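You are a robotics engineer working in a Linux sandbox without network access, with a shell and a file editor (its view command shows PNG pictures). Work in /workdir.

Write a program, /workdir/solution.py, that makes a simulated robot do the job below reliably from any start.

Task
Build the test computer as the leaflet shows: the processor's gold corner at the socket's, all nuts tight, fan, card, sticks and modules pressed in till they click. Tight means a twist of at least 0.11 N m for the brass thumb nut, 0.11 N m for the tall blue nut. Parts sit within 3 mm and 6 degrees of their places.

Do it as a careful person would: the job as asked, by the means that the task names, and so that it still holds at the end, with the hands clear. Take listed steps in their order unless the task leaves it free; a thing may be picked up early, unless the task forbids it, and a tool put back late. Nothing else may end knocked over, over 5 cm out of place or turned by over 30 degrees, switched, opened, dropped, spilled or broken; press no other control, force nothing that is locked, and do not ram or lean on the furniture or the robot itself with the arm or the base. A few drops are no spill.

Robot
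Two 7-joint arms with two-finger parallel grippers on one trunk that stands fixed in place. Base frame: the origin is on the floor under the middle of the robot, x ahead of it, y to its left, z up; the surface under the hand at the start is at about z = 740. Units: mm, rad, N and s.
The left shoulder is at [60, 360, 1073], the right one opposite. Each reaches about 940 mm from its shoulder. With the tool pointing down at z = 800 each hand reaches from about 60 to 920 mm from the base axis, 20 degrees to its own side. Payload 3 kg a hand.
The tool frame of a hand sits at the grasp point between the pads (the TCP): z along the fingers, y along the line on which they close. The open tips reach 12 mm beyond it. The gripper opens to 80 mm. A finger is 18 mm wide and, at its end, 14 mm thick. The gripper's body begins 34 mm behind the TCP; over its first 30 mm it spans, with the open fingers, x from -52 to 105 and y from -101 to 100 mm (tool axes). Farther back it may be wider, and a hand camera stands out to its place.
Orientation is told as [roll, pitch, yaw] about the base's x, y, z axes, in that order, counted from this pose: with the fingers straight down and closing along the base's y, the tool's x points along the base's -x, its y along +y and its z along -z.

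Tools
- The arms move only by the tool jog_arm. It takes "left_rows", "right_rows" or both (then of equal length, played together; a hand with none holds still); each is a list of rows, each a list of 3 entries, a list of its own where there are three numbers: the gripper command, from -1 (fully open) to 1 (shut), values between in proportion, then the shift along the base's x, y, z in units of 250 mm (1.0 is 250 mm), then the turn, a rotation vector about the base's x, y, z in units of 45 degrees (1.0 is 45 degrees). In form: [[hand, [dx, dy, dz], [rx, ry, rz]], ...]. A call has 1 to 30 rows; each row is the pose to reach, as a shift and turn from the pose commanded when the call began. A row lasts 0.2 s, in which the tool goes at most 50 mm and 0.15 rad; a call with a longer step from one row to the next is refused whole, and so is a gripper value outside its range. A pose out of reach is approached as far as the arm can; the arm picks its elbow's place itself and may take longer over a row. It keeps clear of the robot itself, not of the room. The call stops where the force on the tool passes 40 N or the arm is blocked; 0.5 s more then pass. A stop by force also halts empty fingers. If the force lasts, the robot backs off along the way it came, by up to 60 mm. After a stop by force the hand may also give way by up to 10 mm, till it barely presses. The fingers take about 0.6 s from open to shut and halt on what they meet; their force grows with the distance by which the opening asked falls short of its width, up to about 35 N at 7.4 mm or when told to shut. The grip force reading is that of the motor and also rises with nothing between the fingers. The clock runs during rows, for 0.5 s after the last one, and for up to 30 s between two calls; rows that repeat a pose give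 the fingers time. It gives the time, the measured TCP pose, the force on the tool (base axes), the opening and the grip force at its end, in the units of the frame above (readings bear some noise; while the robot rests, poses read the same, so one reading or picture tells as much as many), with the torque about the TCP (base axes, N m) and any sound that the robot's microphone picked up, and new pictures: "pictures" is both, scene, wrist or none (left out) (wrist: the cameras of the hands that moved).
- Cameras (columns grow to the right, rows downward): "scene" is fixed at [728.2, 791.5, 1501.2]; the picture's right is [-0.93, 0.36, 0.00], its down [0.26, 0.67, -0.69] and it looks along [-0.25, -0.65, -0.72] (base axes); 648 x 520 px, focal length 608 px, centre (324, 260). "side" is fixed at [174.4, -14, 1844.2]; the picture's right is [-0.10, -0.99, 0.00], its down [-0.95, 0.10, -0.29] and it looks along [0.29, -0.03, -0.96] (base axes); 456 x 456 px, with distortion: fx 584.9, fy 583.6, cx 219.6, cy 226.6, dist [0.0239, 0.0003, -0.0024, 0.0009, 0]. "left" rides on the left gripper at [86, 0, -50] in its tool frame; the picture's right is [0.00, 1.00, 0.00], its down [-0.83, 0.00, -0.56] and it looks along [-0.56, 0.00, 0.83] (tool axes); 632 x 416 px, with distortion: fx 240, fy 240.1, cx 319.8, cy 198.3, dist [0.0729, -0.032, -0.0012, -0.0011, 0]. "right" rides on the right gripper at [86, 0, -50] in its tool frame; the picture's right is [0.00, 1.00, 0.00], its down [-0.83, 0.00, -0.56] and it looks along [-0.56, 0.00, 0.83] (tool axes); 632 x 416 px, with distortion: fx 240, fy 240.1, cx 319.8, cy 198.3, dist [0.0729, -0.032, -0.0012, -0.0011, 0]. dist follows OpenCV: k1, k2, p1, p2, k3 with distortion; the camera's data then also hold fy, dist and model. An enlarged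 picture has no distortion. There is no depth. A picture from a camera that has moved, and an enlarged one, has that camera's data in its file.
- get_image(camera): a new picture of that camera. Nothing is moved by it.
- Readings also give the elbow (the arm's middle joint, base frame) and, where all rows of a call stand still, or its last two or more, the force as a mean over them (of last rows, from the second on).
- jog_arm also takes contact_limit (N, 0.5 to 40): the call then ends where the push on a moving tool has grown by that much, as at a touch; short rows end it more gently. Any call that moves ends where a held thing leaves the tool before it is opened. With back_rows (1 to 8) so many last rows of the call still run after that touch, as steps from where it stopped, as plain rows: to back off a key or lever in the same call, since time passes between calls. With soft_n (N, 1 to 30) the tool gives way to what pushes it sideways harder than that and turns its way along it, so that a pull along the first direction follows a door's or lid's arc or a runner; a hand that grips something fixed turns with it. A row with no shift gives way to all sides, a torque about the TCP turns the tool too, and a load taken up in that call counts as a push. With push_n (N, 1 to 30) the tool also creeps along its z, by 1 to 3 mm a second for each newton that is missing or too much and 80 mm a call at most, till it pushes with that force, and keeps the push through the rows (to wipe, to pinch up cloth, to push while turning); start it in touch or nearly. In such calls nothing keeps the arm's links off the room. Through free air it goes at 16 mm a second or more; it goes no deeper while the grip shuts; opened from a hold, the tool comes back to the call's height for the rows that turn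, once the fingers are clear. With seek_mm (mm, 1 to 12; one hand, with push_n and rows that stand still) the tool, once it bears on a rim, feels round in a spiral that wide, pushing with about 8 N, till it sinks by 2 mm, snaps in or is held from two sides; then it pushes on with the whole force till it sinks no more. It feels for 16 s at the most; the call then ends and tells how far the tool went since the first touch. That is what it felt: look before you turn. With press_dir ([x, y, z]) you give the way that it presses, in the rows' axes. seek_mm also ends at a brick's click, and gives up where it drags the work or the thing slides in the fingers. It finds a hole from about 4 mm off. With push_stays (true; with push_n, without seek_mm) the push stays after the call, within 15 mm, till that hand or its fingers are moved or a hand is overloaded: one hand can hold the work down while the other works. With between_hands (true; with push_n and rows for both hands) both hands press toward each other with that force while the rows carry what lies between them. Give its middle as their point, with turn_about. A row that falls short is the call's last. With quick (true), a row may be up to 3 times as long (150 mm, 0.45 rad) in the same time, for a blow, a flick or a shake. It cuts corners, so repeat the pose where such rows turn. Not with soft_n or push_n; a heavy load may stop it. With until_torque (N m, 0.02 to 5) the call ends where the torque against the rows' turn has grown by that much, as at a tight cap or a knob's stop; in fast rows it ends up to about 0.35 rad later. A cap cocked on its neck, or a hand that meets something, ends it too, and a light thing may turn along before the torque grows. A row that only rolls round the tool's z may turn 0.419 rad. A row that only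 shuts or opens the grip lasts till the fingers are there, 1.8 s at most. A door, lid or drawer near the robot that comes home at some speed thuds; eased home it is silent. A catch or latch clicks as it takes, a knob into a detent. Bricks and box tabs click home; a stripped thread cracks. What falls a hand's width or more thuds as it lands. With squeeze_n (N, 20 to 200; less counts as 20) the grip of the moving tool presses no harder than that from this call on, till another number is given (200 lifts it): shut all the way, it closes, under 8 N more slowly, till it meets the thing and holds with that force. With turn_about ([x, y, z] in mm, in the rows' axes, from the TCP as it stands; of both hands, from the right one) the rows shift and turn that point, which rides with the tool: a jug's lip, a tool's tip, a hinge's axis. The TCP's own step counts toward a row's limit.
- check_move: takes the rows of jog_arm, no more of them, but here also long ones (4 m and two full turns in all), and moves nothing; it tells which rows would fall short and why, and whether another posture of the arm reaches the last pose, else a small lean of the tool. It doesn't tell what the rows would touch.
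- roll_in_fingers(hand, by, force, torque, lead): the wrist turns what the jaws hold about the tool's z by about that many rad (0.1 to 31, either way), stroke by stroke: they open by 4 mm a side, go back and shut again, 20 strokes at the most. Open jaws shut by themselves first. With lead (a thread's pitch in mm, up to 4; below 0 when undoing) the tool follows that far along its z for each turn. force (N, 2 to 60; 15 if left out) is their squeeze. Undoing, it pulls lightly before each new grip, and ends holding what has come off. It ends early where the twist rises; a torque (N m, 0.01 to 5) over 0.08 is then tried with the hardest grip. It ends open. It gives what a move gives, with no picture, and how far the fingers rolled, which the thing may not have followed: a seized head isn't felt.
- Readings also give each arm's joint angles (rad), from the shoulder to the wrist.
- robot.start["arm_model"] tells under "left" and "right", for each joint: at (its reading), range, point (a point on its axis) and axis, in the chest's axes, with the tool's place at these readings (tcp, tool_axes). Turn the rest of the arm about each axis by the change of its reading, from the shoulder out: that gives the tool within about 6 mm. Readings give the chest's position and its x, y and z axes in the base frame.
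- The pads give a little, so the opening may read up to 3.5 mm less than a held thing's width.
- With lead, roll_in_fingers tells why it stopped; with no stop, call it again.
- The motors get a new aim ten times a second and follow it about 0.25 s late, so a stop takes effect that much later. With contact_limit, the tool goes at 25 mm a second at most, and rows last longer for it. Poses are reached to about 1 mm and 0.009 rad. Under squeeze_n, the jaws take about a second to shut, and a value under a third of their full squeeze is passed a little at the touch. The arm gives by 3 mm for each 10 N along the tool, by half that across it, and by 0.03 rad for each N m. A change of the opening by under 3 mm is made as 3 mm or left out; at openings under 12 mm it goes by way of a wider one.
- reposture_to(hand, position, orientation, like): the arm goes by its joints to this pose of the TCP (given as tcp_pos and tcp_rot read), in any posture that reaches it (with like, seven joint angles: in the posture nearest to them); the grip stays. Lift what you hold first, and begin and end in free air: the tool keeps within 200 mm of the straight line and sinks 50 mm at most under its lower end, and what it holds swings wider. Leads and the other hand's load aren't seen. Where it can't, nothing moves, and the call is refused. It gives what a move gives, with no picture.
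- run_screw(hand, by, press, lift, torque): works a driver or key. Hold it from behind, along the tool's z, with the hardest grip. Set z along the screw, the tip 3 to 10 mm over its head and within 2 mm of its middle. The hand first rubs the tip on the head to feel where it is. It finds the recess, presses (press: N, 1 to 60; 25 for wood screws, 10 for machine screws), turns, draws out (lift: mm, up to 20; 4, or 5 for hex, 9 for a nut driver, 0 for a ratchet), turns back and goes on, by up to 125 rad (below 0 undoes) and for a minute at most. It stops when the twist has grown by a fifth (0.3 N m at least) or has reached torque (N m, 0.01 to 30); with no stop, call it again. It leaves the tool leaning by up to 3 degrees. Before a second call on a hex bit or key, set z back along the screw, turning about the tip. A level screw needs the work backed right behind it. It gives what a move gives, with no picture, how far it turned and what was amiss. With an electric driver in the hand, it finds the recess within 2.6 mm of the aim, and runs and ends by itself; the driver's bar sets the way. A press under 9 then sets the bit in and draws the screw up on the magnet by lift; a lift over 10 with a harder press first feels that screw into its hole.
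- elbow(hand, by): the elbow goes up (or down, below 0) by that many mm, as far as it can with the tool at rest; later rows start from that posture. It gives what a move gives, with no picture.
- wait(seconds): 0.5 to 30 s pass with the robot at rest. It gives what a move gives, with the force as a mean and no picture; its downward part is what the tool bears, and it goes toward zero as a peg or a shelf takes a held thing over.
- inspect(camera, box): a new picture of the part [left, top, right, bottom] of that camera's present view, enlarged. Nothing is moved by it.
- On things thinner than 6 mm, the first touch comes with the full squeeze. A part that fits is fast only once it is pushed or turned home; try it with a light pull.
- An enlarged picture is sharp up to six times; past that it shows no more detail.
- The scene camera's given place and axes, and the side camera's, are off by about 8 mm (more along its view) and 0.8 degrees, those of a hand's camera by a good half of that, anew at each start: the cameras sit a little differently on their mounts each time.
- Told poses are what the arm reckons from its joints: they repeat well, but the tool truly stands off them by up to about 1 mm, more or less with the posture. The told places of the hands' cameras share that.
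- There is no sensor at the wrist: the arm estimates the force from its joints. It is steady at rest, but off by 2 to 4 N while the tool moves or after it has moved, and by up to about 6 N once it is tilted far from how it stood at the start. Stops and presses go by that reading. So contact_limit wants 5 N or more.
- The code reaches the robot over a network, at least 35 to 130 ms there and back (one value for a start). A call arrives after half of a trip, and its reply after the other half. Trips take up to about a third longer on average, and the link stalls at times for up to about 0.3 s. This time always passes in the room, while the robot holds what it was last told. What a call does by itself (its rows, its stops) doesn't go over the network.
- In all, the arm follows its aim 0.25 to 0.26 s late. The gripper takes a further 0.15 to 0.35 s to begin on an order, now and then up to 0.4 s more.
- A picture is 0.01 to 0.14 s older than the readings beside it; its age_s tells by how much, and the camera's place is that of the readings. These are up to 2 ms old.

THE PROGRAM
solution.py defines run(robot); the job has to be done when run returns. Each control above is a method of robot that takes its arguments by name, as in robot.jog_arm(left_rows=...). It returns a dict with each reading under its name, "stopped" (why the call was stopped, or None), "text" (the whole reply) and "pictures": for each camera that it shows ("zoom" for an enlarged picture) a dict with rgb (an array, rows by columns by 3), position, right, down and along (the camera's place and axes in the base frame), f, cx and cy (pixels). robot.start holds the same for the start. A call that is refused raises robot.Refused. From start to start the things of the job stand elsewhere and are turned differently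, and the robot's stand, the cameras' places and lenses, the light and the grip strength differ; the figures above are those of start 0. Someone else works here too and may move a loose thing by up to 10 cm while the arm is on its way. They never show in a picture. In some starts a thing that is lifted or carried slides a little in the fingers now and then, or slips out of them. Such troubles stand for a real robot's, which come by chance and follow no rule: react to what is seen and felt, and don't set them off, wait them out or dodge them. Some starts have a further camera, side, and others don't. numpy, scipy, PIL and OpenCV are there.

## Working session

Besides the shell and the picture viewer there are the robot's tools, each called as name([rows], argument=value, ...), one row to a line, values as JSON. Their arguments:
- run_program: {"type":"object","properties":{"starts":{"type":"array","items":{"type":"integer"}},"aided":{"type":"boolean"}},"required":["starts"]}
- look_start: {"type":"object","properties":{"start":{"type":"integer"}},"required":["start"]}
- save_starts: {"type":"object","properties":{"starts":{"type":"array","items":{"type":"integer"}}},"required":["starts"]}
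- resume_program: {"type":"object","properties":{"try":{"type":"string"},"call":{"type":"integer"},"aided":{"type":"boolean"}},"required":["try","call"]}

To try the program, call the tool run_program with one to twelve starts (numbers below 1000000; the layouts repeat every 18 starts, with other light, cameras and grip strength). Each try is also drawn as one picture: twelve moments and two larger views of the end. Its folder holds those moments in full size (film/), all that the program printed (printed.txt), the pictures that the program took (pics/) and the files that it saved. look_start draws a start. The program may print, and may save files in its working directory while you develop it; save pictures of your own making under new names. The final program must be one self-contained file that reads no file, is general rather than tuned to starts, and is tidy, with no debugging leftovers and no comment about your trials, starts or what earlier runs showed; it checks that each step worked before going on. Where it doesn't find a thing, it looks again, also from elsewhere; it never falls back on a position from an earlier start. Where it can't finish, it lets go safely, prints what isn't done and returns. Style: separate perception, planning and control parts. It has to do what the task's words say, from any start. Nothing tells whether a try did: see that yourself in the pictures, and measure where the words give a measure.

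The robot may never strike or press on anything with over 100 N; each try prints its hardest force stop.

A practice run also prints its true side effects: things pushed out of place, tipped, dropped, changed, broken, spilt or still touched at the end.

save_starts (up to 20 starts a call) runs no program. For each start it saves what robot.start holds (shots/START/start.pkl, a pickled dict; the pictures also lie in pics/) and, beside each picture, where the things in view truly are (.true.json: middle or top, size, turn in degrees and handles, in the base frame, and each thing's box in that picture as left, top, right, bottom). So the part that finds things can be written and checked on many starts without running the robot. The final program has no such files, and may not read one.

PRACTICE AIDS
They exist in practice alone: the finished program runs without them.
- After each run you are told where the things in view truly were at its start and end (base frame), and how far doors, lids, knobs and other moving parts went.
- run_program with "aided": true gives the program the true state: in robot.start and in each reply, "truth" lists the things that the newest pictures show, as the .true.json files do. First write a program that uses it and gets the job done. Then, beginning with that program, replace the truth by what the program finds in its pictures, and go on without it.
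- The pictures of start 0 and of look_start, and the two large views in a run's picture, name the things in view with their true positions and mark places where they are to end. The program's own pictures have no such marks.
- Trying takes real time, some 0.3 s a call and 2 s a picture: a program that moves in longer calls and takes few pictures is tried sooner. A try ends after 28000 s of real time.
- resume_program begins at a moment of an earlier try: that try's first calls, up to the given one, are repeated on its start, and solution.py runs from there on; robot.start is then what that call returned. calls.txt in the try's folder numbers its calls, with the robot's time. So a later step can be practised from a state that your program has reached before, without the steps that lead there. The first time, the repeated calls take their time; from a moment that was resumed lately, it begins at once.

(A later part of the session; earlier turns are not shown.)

```bash
cd /workdir && cat src/54_handling.py
```

```text
# ---------------------------------------------------------------------------
# Control: moving, taking and fitting parts
# ---------------------------------------------------------------------------

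REST_POSES = {'left': tool_pose((620, 480, 1040)), 'right': tool_pose((620, -360, 1040))}
TOUCH_N, FEEL_N, PRESS_N = 6, 8, 30
THREAD_PITCH = 0.8
PRYING = 0.45


class Handling:
    """What the hands can do with the parts."""

    def __init__(self, link, hands, scene):
        self.link, self.hands, self.scene = link, hands, scene
        self.planner = Planner(scene, {side: hand.arm for side, hand in hands.items()})

    # Moving and looking

    def travel(self, hand, target, load=None, opening=None):
        """Go to a pose over all that stands in the way; the other hand makes room first."""
        for other in self.hands.values():
            if other is not hand and length(other.position - REST_POSES[other.side][:3, 3]) > 20:
                self.follow_route(other, REST_POSES[other.side])
        self.planner.busy_side = hand.side
        self.follow_route(hand, target, load, opening)

    def follow_route(self, hand, target, load=None, opening=None):
        points = [body_skin()[::3], finger_skin(OPEN, 40.0, 0.0)[::3]]
        if load:
            points.append(carry(load.pose, load.thing.kind.skin))
        passage = self.planner.setting(load and load.thing).passage(
            hand.side, hand.joints, hand.aim, target, np.vstack(points), bool(load))
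        rise, *stops = passage.stops[1:]
        if opening is not None:
            if length((rise - hand.aim)[:2, 3]) < 1 and length(turn_between(rise, hand.aim)) < 1:
                self.move(hand, rise)
            hand.opening = opening
        self.move(hand, rise, *stops, load=load)
        if passage.onward:
            hand.take_posture(passage.onward[0], passage.posture)
            self.move(hand, *passage.onward, load=load)

    def move(self, hand, *targets, load=None, **options):
        """A move through free air, which has to arrive."""
        stopped = hand.go(*targets, **options)['stopped']
        if not stopped and 3 < length(hand.position - targets[-1][:3, 3]) < 20 and length(hand.reading('ft_force')) < 8:
            stopped = hand.go(targets[-1], **options)['stopped']
        if load:
            load.check()
        if length(hand.position - targets[-1][:3, 3]) > 4 or length(turn_between(hand.pose, targets[-1])) > 3:
            raise Trouble(f'the {hand.side} hand did not arrive: {stopped or "out of reach"}')

    def look_at(self, target, distance, **wishes):
        """Bring a camera to bear on a point; gives its hand."""
        stance = self.planner.setting().vantage(np.asarray(target, float), distance, **wishes)
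        if stance.side is None:
            raise Trouble('no camera gets to see that place')
        self.travel(self.hands[stance.side], stance.tool, opening=OPEN)
        return self.hands[stance.side]

    def look_around(self, hand):
        view = hand.view()
        self.scene.take_in(view, hand.view)
        return view

    def examine(self, thing):
        """Look at a doubtful part from three sides; False if it is not there."""
        kind, spot, views = thing.kind, thing.middle, []
        for yaw in (-75, 0, 75):
            hand = self.look_at(spot, 170 + kind.radius, yaw=yaw, pitch=6)
            view = hand.view(spot + (kind.radius + 25) * np.vstack([np.eye(3), -np.eye(3)]))
            views.append(view.behind(self.scene.blockers([thing])))
        return resolve(views, self.scene, thing)

    def check_build(self, hand, place=None, load=None):
        if not measure_build(hand, self.scene, place, load):
            raise BuildMoved('the build is not where it was')

    # Taking and putting

    def carry_out(self, transfer):
        hand = self.hands[transfer.pick.side]
        if transfer.hold is None:
            return self.drag(hand, transfer)
        if transfer.place is BOARD_PLACE:
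            self.travel(hand, shift(-60, 0, 120) @ transfer.put.tool, opening=OPEN)
            self.check_build(hand)
        load = self.pick(hand, transfer)
        try:
            self.move(hand, shift(z=16) @ hand.aim, load=load, step=5)
            if transfer.handover:
                load = self.hand_over(load, self.hands[transfer.put.side], transfer.handover)
            if transfer.place:
                self.seat(load, transfer.place, transfer.put.part)
            else:
                self.set_down(load, transfer.put.part)
        except Trouble:
            self.planner.shunned += [transfer.pick, transfer.put]
            self.put_back(load)
            raise

    def drag(self, hand, transfer):
        """Draw a part along under the tips of the shut fingers."""
        start, end = transfer.pick.tool, transfer.put.tool
        self.planner.shunned.append(transfer.pick)
        self.travel(hand, shift(z=20) @ start, opening=0.0)
        self.scene.lose(transfer.thing)
        hand.go(shift(z=-3) @ start, step=3, contact_limit=TOUCH_N)
        hand.go(at_height(end, hand.aim[2, 3]), step=3, push_n=TOUCH_N)
        self.withdraw(hand)

    def pick(self, hand, transfer):
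        """Measure a part from close by and shut the fingers on it."""
        thing, hold, stance = transfer.thing, transfer.hold, transfer.pick
        relief = self.planner.setting().relief
        outlook = lookout(stance.tool)
        self.planner.shunned.append(stance)
        self.travel(hand, shift(z=np.clip(8 - relief.sinking(outlook, hold.fingers, 4), 0, 40)) @ outlook,
                    opening=min(OPEN, hold.opening + 16))
        before, thing.doubtful = thing.pose, True
        if not thing.askew and not find_again(hand, self.scene, thing):
            self.scene.lose(thing)
            self.look_around(hand)
            raise Trouble(f'the {thing.kind.name} is not where it was')
        pose = thing.pose @ inverse(before) @ stance.part
        tool = pose @ hold.tool
        blocked = -self.planner.setting(thing).relief.sinking(tool, hold.fingers, 0)
        if blocked > 1.5:
            raise Trouble(f'there is no room for the hand at the {thing.kind.name}')
        tool = shift(z=max(0.0, blocked)) @ tool
        hand.opening = hold.opening
        self.move(hand, shift(z=45) @ tool, *[shift(z=26) @ tool] * 2)
        hand.go(*[shift(z=height) @ tool for height in (4, 2.5, 1.2, 0)], step=5, contact_limit=10)
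        if hand.position[2] - tool[2, 3] > 2.5:
            raise Trouble(f'the fingers met something at the {thing.kind.name}')
        hand.set_fingers(0)
        if not (hand.width > 3 if hold.pinch.rough else -3.5 < hand.width - hold.pinch.width < 1.5):
            hand.set_fingers(hold.opening)
            raise Trouble(f'the fingers did not get the {thing.kind.name}')
        self.planner.shunned.pop()
        thing.doubtful = False
        return Load(hand, thing, hold, pose, self.scene.screens)

    def hand_over(self, load, taker, handover):
        """Pass a part to the other hand; gives that hand's load."""
        giver, hold = load.hand, handover.hold

        def aside(hand, tool):
            return shift(y=210 * hand.arm.sign) @ tool @ shift(z=-70)

        self.travel(giver, aside(giver, handover.part @ load.hold.tool), load)
        self.follow_route(taker, aside(taker, handover.part @ hold.tool), opening=hold.opening + 10)
        if load.update() > 8:
            raise Trouble(f'the {load.thing.kind.name} has slid too far to be handed over')
        giving, taking = handover.part @ inverse(load.pose), handover.part @ hold.tool
        try:
            self.move(giver, giving, giving, load=load)
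            self.move(taker, *[taking @ shift(z=-45)] * 2)
            self.move(taker, taking, step=5, contact_limit=10, load=load)
            taker.set_fingers(0)
            if not -3.5 < taker.width - hold.pinch.width < 2.5:
                raise Trouble(f'the other hand did not get the {load.thing.kind.name}')
            grasp = inverse(taker.pose) @ giver.pose @ load.pose
            giver.set_fingers(load.hold.release)
        except Trouble:
            taker.set_fingers(hold.opening + 10)
            taker.go(taker.aim @ shift(z=-50), aside(taker, taking))
            giver.go(aside(giver, giving))
            raise
        giver.go(giving @ shift(z=-70), aside(giver, giving), step=25)
        taker.go(aside(taker, taking))
        return Load(taker, load.thing, hold, taker.pose @ grasp)

    def lower(self, load, goal, entry):
        """Bring a part down toward its goal till it touches; gives how far above that it is."""
        hand, tool = load.hand, goal @ inverse(load.pose)
        start = shift(z=entry + 6) @ tool
        sinking = self.planner.setting(load.thing).relief.sinking(start, load.hold.fingers)
        if sinking < -1:
            raise Trouble(f'there is no room to put the {load.thing.kind.name}')
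        self.move(hand, start, start, load=load, step=20)
        hand.go(shift(z=-np.clip(sinking + 1.5, 0, entry + 8.5)) @ start, step=3, contact_limit=TOUCH_N)
        return self.height(load, goal)

    def height(self, load, goal):
        load.check()
        return (load.hand.pose @ load.pose)[2, 3] - goal[2, 3]

    def let_go(self, load):
        hand = load.hand
        hand.set_fingers(load.hold.release)
        if hand.width > load.hold.release + 1:
            hand.set_fingers(hand.width + 8)
        self.withdraw(hand)

    def withdraw(self, hand):
        """Up from the work, to where the camera sees it well."""
        work = hand.aim
        self.move(hand, *[shift(z=28) @ work] * 2, lookout(work), step=14)

    def set_down(self, load, goal):
        """Put a part on the bench, or back into its holder."""
        hand, thing, rough = load.hand, load.thing, load.hold.pinch.rough
        slotted = thing.kind in KEYED and goal[2, 2] > 0.9
        entry = 16 if rough or slotted else 4
        self.travel(hand, shift(z=entry + 25) @ goal @ inverse(load.pose), load)
        if not rough:
            load.update()
        if self.lower(load, goal, entry) > 5 and slotted:
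            hand.seek(FEEL_N)
        if self.height(load, goal) > 6 and not rough:
            raise Trouble(f'the {thing.kind.name} met something on its way down')
        thing.pose = at_height(hand.pose @ load.pose, goal[2, 3])
        self.let_go(load)
        if rough or not find_again(hand, self.scene, thing):
            self.scene.lose(thing)

    def put_back(self, load):
        """After a trouble: return the part to where it came from or to a free spot, or else forget where it is."""
        hand, thing = load.hand, load.thing
        if load.held and load.origin[2, 3] < TABLE + 100:
            with contextlib.suppress(Trouble):
                self.set_down(load, load.origin)
        if load.held:
            spare = self.planner.setting(thing).laying(thing, hand.side, load.hold)
            with contextlib.suppress(Trouble):
                if spare.side:
                    self.set_down(load, spare.part)
        if load.held:
            hand.go(at_height(hand.aim, TABLE), step=4, contact_limit=TOUCH_N)
        if hand.opening == 0:
            thing.pose = hand.pose @ load.pose
            hand.set_fingers(load.hold.release)
            self.scene.lose(thing)

    def seat(self, load, place, planned):
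        """Bring a part onto its stud or into its slot and let go; it may also have clicked or slipped into it."""
        hand, thing, clicks = load.hand, load.thing, self.link.clicks
        spin = inverse(self.planner.goal(place)) @ planned
        spin = turn(z=min(thing.kind.turns, key=lambda yaw: abs(wrap(yaw - heading(spin[:, 0])))))
        try:
            self.insert(load, place, spin)
        except Trouble:
            off = (hand.pose @ load.pose - self.scene.pose_of(place))[:3, 3]
            if length(off[:2]) > 15 or (load.held and self.link.clicks == clicks):
                raise
        thing.pose = self.scene.pose_of(place) @ spin
        thing.place, thing.done = place, place.fixing == 'press' and self.link.clicks > clicks
        self.let_go(load)
        self.check_seated(hand, thing)

    def insert(self, load, place, spin):
        """Lower a part till it is on its stud or in its slot, and press it if it is held over its middle."""
        hand, clicks = load.hand, self.link.clicks
        presses = place.fixing == 'press' and length(load.hold.pinch.spot[:2]) < 5

        def hover():
            return shift(z=place.entry + 32) @ self.scene.pose_of(place) @ spin @ inverse(load.pose)

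        self.travel(hand, hover(), load)
        for attempt in range(3):
            for _ in range(3):
                if load.update() < 3:
                    break
                self.move(hand, hover(), load=load)
            if place is not BOARD_PLACE:
                self.check_build(hand, place, load)
            goal = self.scene.pose_of(place) @ spin
            height = self.lower(load, goal, place.entry)
            if self.link.clicks == clicks and (presses or height > place.inside):
                hand.seek(PRESS_N if presses else FEEL_N)
                height = self.height(load, goal)
            if height <= place.inside or self.link.clicks > clicks:
                return
            self.move(hand, shift(z=12) @ hand.aim, hover(), load=load, step=10)
        raise Misfit(load.thing, 'does not go in')

    def check_seated(self, hand, thing):
        """Look whether a part that was just let go is in its place; if not, it counts as lost."""
        place = thing.place
        for second_look in (False, True):
            if second_look:
                self.check_build(hand, place)
            merit, pose = measure_seated(hand, self.scene, thing, place.entry + 4)
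            if thing.done or (merit > STILL_THERE and self.scene.sits(place, pose)):
                thing.done = thing.done or not place.fixing
                level = self.scene.pose_of(place)[2, 3]
                thing.pose = at_height(pose, level) if thing.done and place is not BOARD_PLACE else pose
                return
        self.scene.lose(thing)
        raise Trouble(f'the {thing.kind.name} is not in its place')

    # Making fast

    def make_fast(self, thing):
        if thing.place.fixing == 'screw':
            self.screw_home(thing)
        elif thing.place.fixing == 'press':
            self.press_home(thing)
        else:
            self.check_seated(self.look_at(thing.middle, 170 + thing.kind.radius), thing)

    def press_home(self, thing):
        """Press a part that stands in its slot with shut fingers, till it clicks."""
        stance, clicks = self.planner.setting(thing).crowning(thing), self.link.clicks
        if stance.side is None:
            raise Trouble(f'no hand gets to press the {thing.kind.name}')
        hand, before = self.hands[stance.side], self.scene.base.pose
        self.planner.shunned.append(stance)
        self.travel(hand, shift(z=45) @ stance.tool, opening=0.0)
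        self.check_build(hand, thing.place)
        tool = self.scene.base.pose @ inverse(before) @ stance.tool
        self.move(hand, *[shift(z=thing.place.entry + 6) @ tool] * 2, step=20)
        for _ in range(2):
            if self.link.clicks == clicks:
                hand.go(shift(z=-2) @ tool, step=3, contact_limit=TOUCH_N)
                hand.press(PRESS_N)
        thing.done = self.link.clicks > clicks
        hand.opening = 40.0
        self.withdraw(hand)
        self.check_seated(hand, thing)
        if not thing.done:
            raise Misfit(thing, 'did not click')

    def screw_home(self, nut):
        """Turn a nut that sits on its stud, stroke by stroke, till it is tight."""
        sweep = self.planner.setting(nut).sweep(nut)
        if sweep.cost == np.inf:
            raise Trouble(f'no hand gets to turn the {nut.kind.name}')
        hand = self.hands[sweep.side]
        outlook = shift(z=LOOK_BACK - 10) @ Turning(hand, sweep, self.scene.pose_of(nut.place), 0.0).tool(sweep.first)
        self.travel(hand, outlook, opening=sweep.hold.opening)
        self.check_build(hand, nut.place)
        self.check_seated(hand, nut)
        turning = Turning(hand, sweep, self.scene.pose_of(nut.place), self.standing_out(nut))
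        self.move(hand, *[shift(z=22) @ turning.tool(sweep.first)] * 2)
        hand.go(turning.tool(sweep.first), step=5, contact_limit=10)
        try:
            tight = turning.tighten()
        finally:
            hand.set_fingers(sweep.hold.opening)
        self.withdraw(hand)
        self.check_build(hand, nut.place)
        self.check_seated(hand, nut)
        if not tight or self.standing_out(nut) > 2.5:
            raise Trouble(f'the {nut.kind.name} is not tight')
        nut.pose, nut.done = self.scene.pose_of(nut.place), True

    def standing_out(self, thing):
        return max(0.0, (thing.pose - self.scene.pose_of(thing.place))[2, 3])


class Turning:
    """A hand at work on a nut, which is thought to stand so high above its seat."""

    def __init__(self, hand, sweep, seat, height):
        self.hand, self.sweep, self.seat, self.height = hand, sweep, seat[:3, 3], height
        self.span = sweep.first - sweep.last

    def tool(self, yaw):
        return shift(*self.seat + self.height * UP) @ turn(z=yaw) @ self.sweep.hold.tool

    def arc(self, start, end):
        step = 22.5 if lean_of(self.sweep.hold.tool) < 0.5 else 8.0
        return np.linspace(start, end, int(np.ceil(abs(end - start) / step)) + 1)

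    def regrip(self, yaw):
        """The rows that let go at this yaw, turn back and take the nut anew."""
        back = [(self.tool(yaw), self.sweep.hold.opening) for yaw in self.arc(yaw, self.sweep.first)]
        return back + [(back[-1][0], 0.0)]

    def play(self, rows):
        """Play rows that end with the fingers shut on the nut."""
        for start in range(0, len(rows), 30):
            stopped = self.hand.jog(*zip(*rows[start:start + 30]))['stopped']
            if stopped:
                raise Trouble(f'the turning was stopped: {stopped}')
        if abs(self.hand.width - self.sweep.hold.pinch.width + 1) > 2.5:
            raise Trouble('the fingers lost the nut')

    def screw(self, turns):
        rows, yaws = [], self.arc(self.sweep.first, self.sweep.last)
        for _ in range(int(round(turns * 360 / self.span))):
            for yaw in yaws[1:]:
                self.height = max(0.0, self.height - THREAD_PITCH * (yaws[0] - yaws[1]) / 360)
                rows.append((self.tool(yaw), 0.0))
            rows += self.regrip(yaws[-1])
        self.play(rows)

    def slips(self):
        """Whether the nut stands against the full grip, so that its corners pry the pads apart."""
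        widths, yaws = [self.hand.width], self.sweep.first - np.arange(8, 41, 8)
        for yaw in yaws:
            self.play([(self.tool(yaw), 0.0)])
            widths.append(self.hand.width)
        self.play(self.regrip(yaws[-1]))
        return (widths - np.minimum.accumulate(widths)).max() > PRYING

    def tighten(self):
        self.play([(self.hand.aim, 0.0)] * 2)
        self.screw(self.height / THREAD_PITCH)
        for _ in range(8):
            if self.slips():
                return True
            self.screw(0.75)
        return False
```

```bash
cd /workdir && echo '{}' > dev/cfg.json && dev/build.sh dev/hook.py && cat dev/hook.py && cat dev/ev.sh dev/lg.sh dev/watch.sh && cat src/52_eyes.py
```

```text
# ---- development hooks (not part of the final program) ----
import pickle as _pk, os as _os, time as _time, sys as _sys, json as _json
np.set_printoptions(precision=2,suppress=True,linewidth=200)
cv2.setNumThreads(1)
_LOG=open('log.txt','a',buffering=1); _N=[0,0]; _os.makedirs('views',exist_ok=True); _T0=_time.time()
def dbg(*a): print(' '.join(' '.join(map(str,(f'[{_N[1]}]',*a))).split()),file=_LOG)
def six(T): return np.r_[T[:3,3],Rotation.from_matrix(T[:3,:3]).as_rotvec(degrees=True)]
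def tl(T): return f'({T[0,3]:.0f},{T[1,3]:.0f},{T[2,3]:.0f} y{heading(T[:3,1])-90:.0f} p{np.degrees(np.arcsin(np.clip(T[2,0],-1,1))):.0f})'
_call=Link.call; _S=['left']; _G={}
def _logged(self,control,**kw):
    try: r=_call(self,control,**kw)
    except Trouble as e: dbg('REFUSED',e); raise
    _N[1]+=1; _G['link']=self
    if control not in('inspect','wait'):
        side=kw.get('hand') or ('left' if 'left_rows' in kw else 'right' if 'right_rows' in kw else _S[0]); _S[0]=side
        o={k:v for k,v in kw.items() if not k.endswith('rows') and k not in('pictures','hand','press_dir')}
        rows=kw.get(side+'_rows')
        extra=[l for l in r['text'].split('\n') if l.strip() and 'joints allow' not in l and not l.startswith(('time_s','left_','right_','chest','truth'))]
        if side+'_tcp_pos' in r:
            x=' | '.join(extra)
            for u,w in(('the force on the tool changed by as much as was asked','TOUCH'),("; the commanded pose now lies on the row's line, as far along as the tool got",''),('; the commanded pose is now the measured one',''),(' (left hand)',''),(' (right hand)',''),('stopped in ',''),('tool went since the first touch','went'),('it sank and bears again, or is held from two sides','SANK/HELD')): x=x.replace(u,w)
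            f=lambda v,n=1:' '.join(f'{t:.{n}f}' for t in v)
            print(f'[{_N[1]}]',side[0],'' if rows else control,f'{len(rows)}r g{40*(1-rows[-1][0]):.0f}' if rows else '',' '.join(f'{k[:7]}={v}' for k,v in o.items()),'>',f(r[side+'_tcp_pos']),'|',f(np.degrees(r[side+'_tcp_rot'])),'| F',f(r[side+'_ft_force'],0),'T',f(r[side+'_wrist_torque'],2),'w',r[side+'_grip_width'],'E',f(r[side+'_elbow'][1:],0),x[:400],file=_LOG)
    return r
Link.call=_logged
_snap=Hand.snap
def _kept(self,points=None):
    p=_snap(self,points); _N[0]+=1
    f=_sys._getframe(2); tag=f.f_code.co_name
    if tag.startswith('<') or tag=='view': tag=f.f_back.f_code.co_name
    d={k:p[k] for k in('f','cx','cy','position','right','down','along')}
    sc=_G.get('scene')
    d.update(png=cv2.imencode('.jpg',p['rgb'],[1,97,cv2.IMWRITE_JPEG_SAMPLING_FACTOR,cv2.IMWRITE_JPEG_SAMPLING_FACTOR_444])[1],cam=self.side,pose=self.pose,mount=self.mount,balance=self.balance,w=self.width,tag=tag,call=_N[1],truth=self.link.readings.get('truth'),state=sc and _state(sc))
    _pk.dump(d,open(f'views/{_N[0]:03d}.pkl','wb'))
    return p
Hand.snap=_kept
_PL=[FRAME_PLACE]+[p for ps in STEPS for p in ps]
def _state(sc): return dict(tray=sc.tray,seen=np.packbits(sc.seen),flags=[(t.doubtful,t.askew) for t in sc.things],upset=[k.name for k in sc.upset],things=[(t.kind.name,t.pose,_PL.index(t.place) if t.place else None,t.done) for t in sc.things])
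def _restore(d):
    sc=Scene(d['tray']); sc.seen=np.unpackbits(d['seen'])[:len(sc.seen)]>0
    for n,pose,pl,done in d['things']:
        t=Thing(next(k for k in KINDS if k.name==n),pose); t.place=None if pl is None else _PL[pl]; t.done=done; sc.things.append(t)
    for t,f in zip(sc.things,d.get('flags',[])): t.doubtful,t.askew=f
    sc.upset={k for k in KINDS if k.name in d.get('upset',[])}
    return sc
def _wrap(owner,name,after,before=None):
    get=(lambda:owner[name]) if isinstance(owner,dict) else (lambda:getattr(owner,name)); f=get()
    def g(*a,**k):
        b=before(*a,**k) if before else None
        r=f(*a,**k); after(r,b,*a,**k); return r
    owner.__setitem__(name,g) if isinstance(owner,dict) else setattr(owner,name,g)
_g=globals(); _nop=lambda *a,**k:None
_wrap(Scene,'__init__',lambda r,b,s,tray:(_G.update(scene=s),dbg('tray',six(tray))))
_wrap(Hand,'calibrate',lambda r,b,h:dbg('calib',h.side,round(r,2),six(inverse(CAMERA_MOUNT)@h.mount),h.balance))
_wrap(_g,'identify',lambda r,b,v,kind,*a:dbg('id',f'v{_N[0]}',kind.name,round(r[0],2),r[1][:3,3].round(1),'yaw',round(heading(r[1][:3,1])-90),'tilt',round(angle_between(r[1][:3,2],UP))))
_wrap(_g,'judge',lambda r,b,*a:_G.update(merit=r[0]))
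_wrap(_g,'fit_shape',lambda r,b,*a,**k:_G.update(score=r[1]))
_wrap(_g,'find_again',lambda r,b,h,sc,t:dbg('again',f'v{_N[0]}',t.kind.name,r,round(_G['merit'],2),'d',(t.pose-b)[:3,3].round(1),turn_between(b,t.pose).round(1)),lambda h,sc,t:t.pose)
_wrap(_g,'measure_build',lambda r,b,h,sc,*a:dbg('build',f'v{_N[0]}',r,round(_G['score'],2),six(sc.base.pose),'d',(sc.base.pose-b)[:2,3]),lambda h,sc,*a:sc.base.pose)
_wrap(_g,'measure_seated',lambda r,b,h,sc,t,*a:dbg('seated',f'v{_N[0]}',t.kind.name,round(r[0],2),six(inverse(min(alike(t.kind,sc.pose_of(t.place)),key=lambda p:length(turn_between(p,r[1]))))@r[1]).round(1)))
_wrap(Sighting,'__init__',lambda r,b,s,h,k,g,*a:dbg('sight',f'v{_N[0]}',k.name,round(s.score,2),six(s.pose@inverse(g)).round(1)))
_wrap(Load,'update',lambda r,b,s,*a:r>0.01 and dbg('slid',round(r,1)))
_wrap(Handling,'height',lambda r,b,s,load,goal:dbg('height',load.thing.kind.name,round(r,1),'xy',((load.hand.pose@load.pose)-goal)[:2,3].round(1)))
_wrap(_g,'identify_askew',lambda r,b,v,kind,*a:dbg('askew',f'v{_N[0]}',kind.name,round(r[0],2),six(r[1]).round(1)))
_wrap(_g,'resolve',lambda r,b,v,sc,t:dbg('resolve',t.kind.name,r,'ASKEW' if t.askew else 'flat',t.middle.round(1),'tilt',round(angle_between(t.pose[:3,2],UP)),'true',[(q['centre'],q['tilt']) for q in _G['link'].readings.get('truth') or [] if length(q['centre']-t.middle)<20]))
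_wrap(Turning,'slips',lambda r,b,*a:dbg('proof',r))
_wrap(_g,'find_build',lambda r,b,h,sc:dbg('find_build',r,six(sc.base.pose)))
_wrap(Setting,'sweep',lambda r,b,*a:dbg('sweep',round(r.cost,1),r.side,r.hold and r.hold.tool[2,3],r.first and round(r.first),r.last and round(r.last)))
def _tr(s,t): dbg('TRANSFER DRAG ASIDE',t.thing.kind.name,t.pick.side,round(t.cost,1),tl(t.pick.tool),'->',tl(t.put.tool)) if t.hold is None else dbg('TRANSFER',t.thing.kind.name,t.pick.side,round(t.cost,1),tl(t.pick.tool),'->',tl(t.put.tool),'PLACE' if t.place else 'ASIDE','ROUGH'*t.hold.pinch.rough,'HANDOVER'*bool(t.handover),t.hold.tool[:3,3].round(1))
_wrap(Handling,'carry_out',_nop,_tr)
def _adv(job,places):
    dbg('==',places[0].kind.name,len(places),f"sim {job.handling.link.readings['time_s']:.0f} real {_time.time()-_T0:.0f} cpu {_time.process_time():.0f}")
    _pk.dump(dict(scene=_state(job.scene),hands={s:(h.mount,h.balance,h.opening,h.aim) for s,h in job.hands.items()},busy=job.planner.busy_side,leads=[(l.kind.name,l.spot,l.count) for l in job.scene.leads],
      start={k:v for k,v in job.handling.link.robot.start.items() if k in('arm_model','chest position')},lens={s:h.lens for s,h in job.hands.items()} if not _os.path.exists('states') else None),
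      open((_os.makedirs('states',exist_ok=True) or 'states')+f'/{_N[1]:04d}.pkl','wb'))
_wrap(Job,'advance',_nop,_adv)
_wrap(Job,'recover',_nop,lambda j,t:dbg('TROUBLE',t))
_CFG=_json.load(open('/workdir/dev/cfg.json')); _run=run
def run(robot):
    if 'arm_model' in robot.start:
        if _CFG.get('stop'): STEPS[_CFG['stop']-1:]=[]
        _run(robot)
        if 'scene' in _G: _pk.dump(_state(_G['scene']),open('end.pkl','wb'))
        dbg('END',f"sim {_G['link'].readings['time_s']:.0f} real {_time.time()-_T0:.0f} cpu {_time.process_time():.0f}"); return
    import glob
    folder=glob.glob(f"/workdir/runs/{_CFG['try']}")[0]; files=sorted(glob.glob(folder+'/states/*.pkl'))
    first=_pk.load(open(files[0],'rb')); d=_pk.load(open(f"{folder}/states/{_CFG['call']:04d}.pkl",'rb'))
    robot.start={**first['start'],**robot.start,'pictures':first['lens']}
    link=Link(robot); hands={s:Hand(link,s) for s in('left','right')}
    for s,h in hands.items(): h.mount,h.balance,h.opening,h.aim=d['hands'][s]
    job=Job(link,hands,_restore(d['scene'])); job.planner.busy_side=d['busy']; job.scene.leads=[Lead(next(k for k in KINDS if k.name==n),p,c) for n,p,c in d.get('leads',[])]
    if _CFG.get('stop'): STEPS[_CFG['stop']-1:]=[]
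    try:
        for places in STEPS: job.take_step(places)
    except Trouble as e: print('Stopped',e)
    job.finish()
#!/bin/bash
# ev.sh RUN_start kind [n]: events of one kind
grep -E "TROUBLE|TRANSFER|DROP|GAVEUP|resolve" /workdir/runs/$1/log.txt | awk -v k="$2" '/DROP/{on=($3==k)} on' | sed -e 's/memory stick/stick/; s/network card/card/; s/ module//; s/TRANSFER //; s/resolve //; s/ true \[\]//; s/the //g' | cut -c1-118 | head -${3:-12}
#!/bin/bash
# lg.sh RUN_start from to [width]
awk -F'[][]' -v a=$2 -v b=$3 '$2>=a && $2<=b' /workdir/runs/$1/log.txt | sed -e 's/ T [-0-9. ]* w / w /' | grep -v '] ==' | sed -e 's/ E [-0-9]* [0-9]* / /' -e 's/stops so far[^|]*//' | cut -c1-${4:-150}
#!/bin/bash
# watch.sh RUN : condensed logs
for d in /workdir/runs/$1*; do echo "#### $(basename $d)"; grep -E "TROUBLE|END|REFUSED|ASIDE|DROP|GAVEUP|HANDOVER|resolve" $d/log.txt | grep -v "can be brought" | cut -c1-110; done
# ---------------------------------------------------------------------------
# Control: looking and measuring
# ---------------------------------------------------------------------------

def find_again(hand, scene, thing):
    """Measure a loose part closely; False if it is not where it was."""
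    kind = thing.kind
    view = hand.view(surroundings(kind, thing.pose, 14)).behind(scene.blockers([thing]))
    tilts = 3 * (kind is BOARD)
    merit, pose = judge([view], kind, thing.pose, loose_doubt(kind, thing.pose, 4, 4, tilts))
    merit, pose = judge([view], kind, pose, loose_doubt(kind, pose, 1, 1, tilts / 3))
    if merit > STILL_THERE:
        thing.pose = pose
    return merit > STILL_THERE


def resolve(views, scene, thing):
    """Settle from several views whether a doubtful part lies flat or askew; False if it is not there at all."""
    kind = thing.kind

    def usable(view):
        return scene.unexplained(view, kind, thing) & ~cover(view, moved(*view.blockers[0]), 2)

    def likelihood(fit):
        return fit[0] + 0.04 * (np.trace(fit[1][:3, :3]) > 2.8)

    fits = [identify_askew(views, kind, thing.middle, usable), judge(views, kind, thing.pose, (3,) * 6)]
    if kind in KEYED:
        fits.append(judge(views, kind, max(fits, key=leading)[1] @ turn(z=180), (1,) * 6))
    free = max(fits, key=likelihood)
    flat = max((judge(views, kind, pose, loose_doubt(kind, pose, 3, 3))
                for pose in (scene.settled(kind, thing.pose), scene.settled(kind, free[1]))), key=likelihood)
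    tilted = free[0] > flat[0] + 0.08
    merit, thing.pose = free if tilted else flat
    thing.doubtful, thing.askew = False, tilted and not (kind in KEYED and thing.pose[2, 2] > 0.9)
    return merit > STILL_THERE


def measure_build(hand, scene, place=None, load=None):
    """Measure where the build stands, most closely about a place; False if it is not about where it was."""
    base = scene.base
    solids, enough = base.kind.solids, BOARD_FITS if base.kind is BOARD else STILL_THERE

    def view_of(points):
        view = hand.view(points, load and (load.thing.kind.bodies, load.pose))
        return view.behind(scene.blockers([base, load and load.thing]))

    views = [view_of(surroundings(base.kind, base.pose, 10))]
    fits = [fit_shape([(views[0], solids)], base.pose, (reach, reach, 0, 0, 0, 1 + reach / 4), rounds=4)
            for reach in (4, 14, 35)]
    pose, score = max(fits, key=lambda fit: fit[1] - length((fit[0] - base.pose)[:2, 3]) / 300)
    if score < enough:
        return False
    scene.move_build(pose)
    if place is not None:
        views.append(view_of(carry(scene.pose_of(place), [(x, y, 0) for x in (-30, 30) for y in (-45, 45)])))
    scene.move_build(fit_shape([(view, solids) for view in views], pose, (1.5, 1.5, 0, 0, 0, 0.5), rounds=2)[0])
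    return True


def find_build(hand, scene):
    """Look for the build all round where it was; False if it is not to be seen."""
    base = scene.base
    view = hand.view()
    for x, y in sorted(itertools.product((0, -60, 60), (0, -60, 60, -110, 110)), key=length):
        pose, score = fit_shape([(view, base.kind.solids)], shift(x, y) @ base.pose, (35, 35, 0, 0, 0, 15), rounds=4)
        if score > BOARD_FITS:
            scene.move_build(pose)
            return True
    return False


def measure_seated(hand, scene, thing, highest):
    """The score of a part in its place and its pose there, up to so high above its seat."""
    kind, seat = thing.kind, scene.pose_of(thing.place)
    seat = min(alike(kind, seat), key=lambda pose: length(turn_between(pose, thing.pose)))
    points = np.vstack([surroundings(kind, shift(z=height) @ seat, 8) for height in (0, highest)])
    view = hand.view(points).behind(scene.blockers([thing]))

    def fit(pose, doubt):
        return refit([view], kind.against_board, pose, level_frame(kind, pose), doubt, most=350)

    fits = [fit(shift(z=height) @ seat, (0.3, 0.3, 3, 0, 0, 0)) for height in np.arange(0, highest + 1, 5)]
    pose = max(fits, key=lambda fit: fit[1] - abs((fit[0] - thing.pose)[2, 3]) / 80)[0]
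    pose, score = fit(pose, (1.5, 1.5, 0, 1.5, 1.5, 0 if kind.round else 3))
    return score, pose


class Sighting:
    """A picture of a held part, with the pose in the tool's axes that fits it best.

    The part is free to have slid and turned between the pads, by about doubt from the guess.
    """

    def __init__(self, hand, kind, guess, doubt, screens=()):
        self.kind, self.tool = kind, hand.pose
        self.view = hand.view(surroundings(kind, self.tool @ guess, 10)).behind([(screens, np.eye(4))])
        swivel = 0.5 * doubt * (kind is BOARD)
        rough, _ = self.fit(guess, (doubt, 0, doubt, swivel, 1.5 * doubt, swivel), 3)
        self.pose, self.score = self.fit(rough, (1, 0.4, 1, 0.4, 1.5, 0.4), 2)

    def fit(self, guess, doubt, rounds):
        pose, score = refit([self.view], self.kind.against_board, self.tool @ guess, self.tool, doubt, rounds=rounds)
        return inverse(self.tool) @ pose, score

    def lead_over(self, other):
        """How much better this picture agrees with its own pose than with that of another."""
        return self.score - self.fit(other.pose, (0.25, 0.25, 0.25, 0, 0, 0), 1)[1]


class Load:
    """A part in a hand: pose is its pose in the tool's axes, kept up by looking at it."""

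    def __init__(self, hand, thing, hold, pose, screens=()):
        self.hand, self.thing, self.hold, self.width = hand, thing, hold, hand.width
        self.origin = pose
        self.pose = self.centred(inverse(hand.pose) @ pose)
        self.sighting = Sighting(hand, thing.kind, self.pose, 2, screens)

    def centred(self, pose):
        """The pose as the pads leave it: midway between them and square to them."""
        spot, axis = carry(pose, self.hold.pinch.spot), pose[:3, :3] @ self.hold.pinch.axis
        squaring = np.eye(4) if self.thing.kind is BOARD else aligning(axis, (0, np.sign(axis[1]), 0))
        return shift(spot[0], 0, spot[2]) @ squaring @ shift(*-spot) @ pose

    @property
    def held(self):
        return self.hand.opening == 0 and self.hand.width > (1.0 if self.hold.pinch.rough else max(2.0, self.width - 4))

    def check(self):
        if not self.held:
            raise Trouble(f'the {self.thing.kind.name} slipped out of the fingers')

    def update(self):
        """Take account of any sliding that the last picture and a new one both vouch for; gives how far it goes."""
        kind, before, old = self.thing.kind, self.pose, self.sighting
        new = Sighting(self.hand, kind, old.pose, 5)
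        if old.score < STILL_THERE and new.score > FOUND:
            self.sighting, self.pose = new, self.centred(new.pose)
        elif (new.score > STILL_THERE and self.apart(new.pose, old.pose) > 1.2
              and min(new.lead_over(old), old.lead_over(new)) > (0.02 if kind is BOARD else 0.15)):
            self.sighting, self.pose = new, self.centred(new.pose @ inverse(old.pose) @ before)
        return self.apart(before, self.pose)

    def apart(self, first, second):
        corners = self.thing.kind.corners
        return np.linalg.norm(carry(first, corners) - carry(second, corners), axis=1).max()
```

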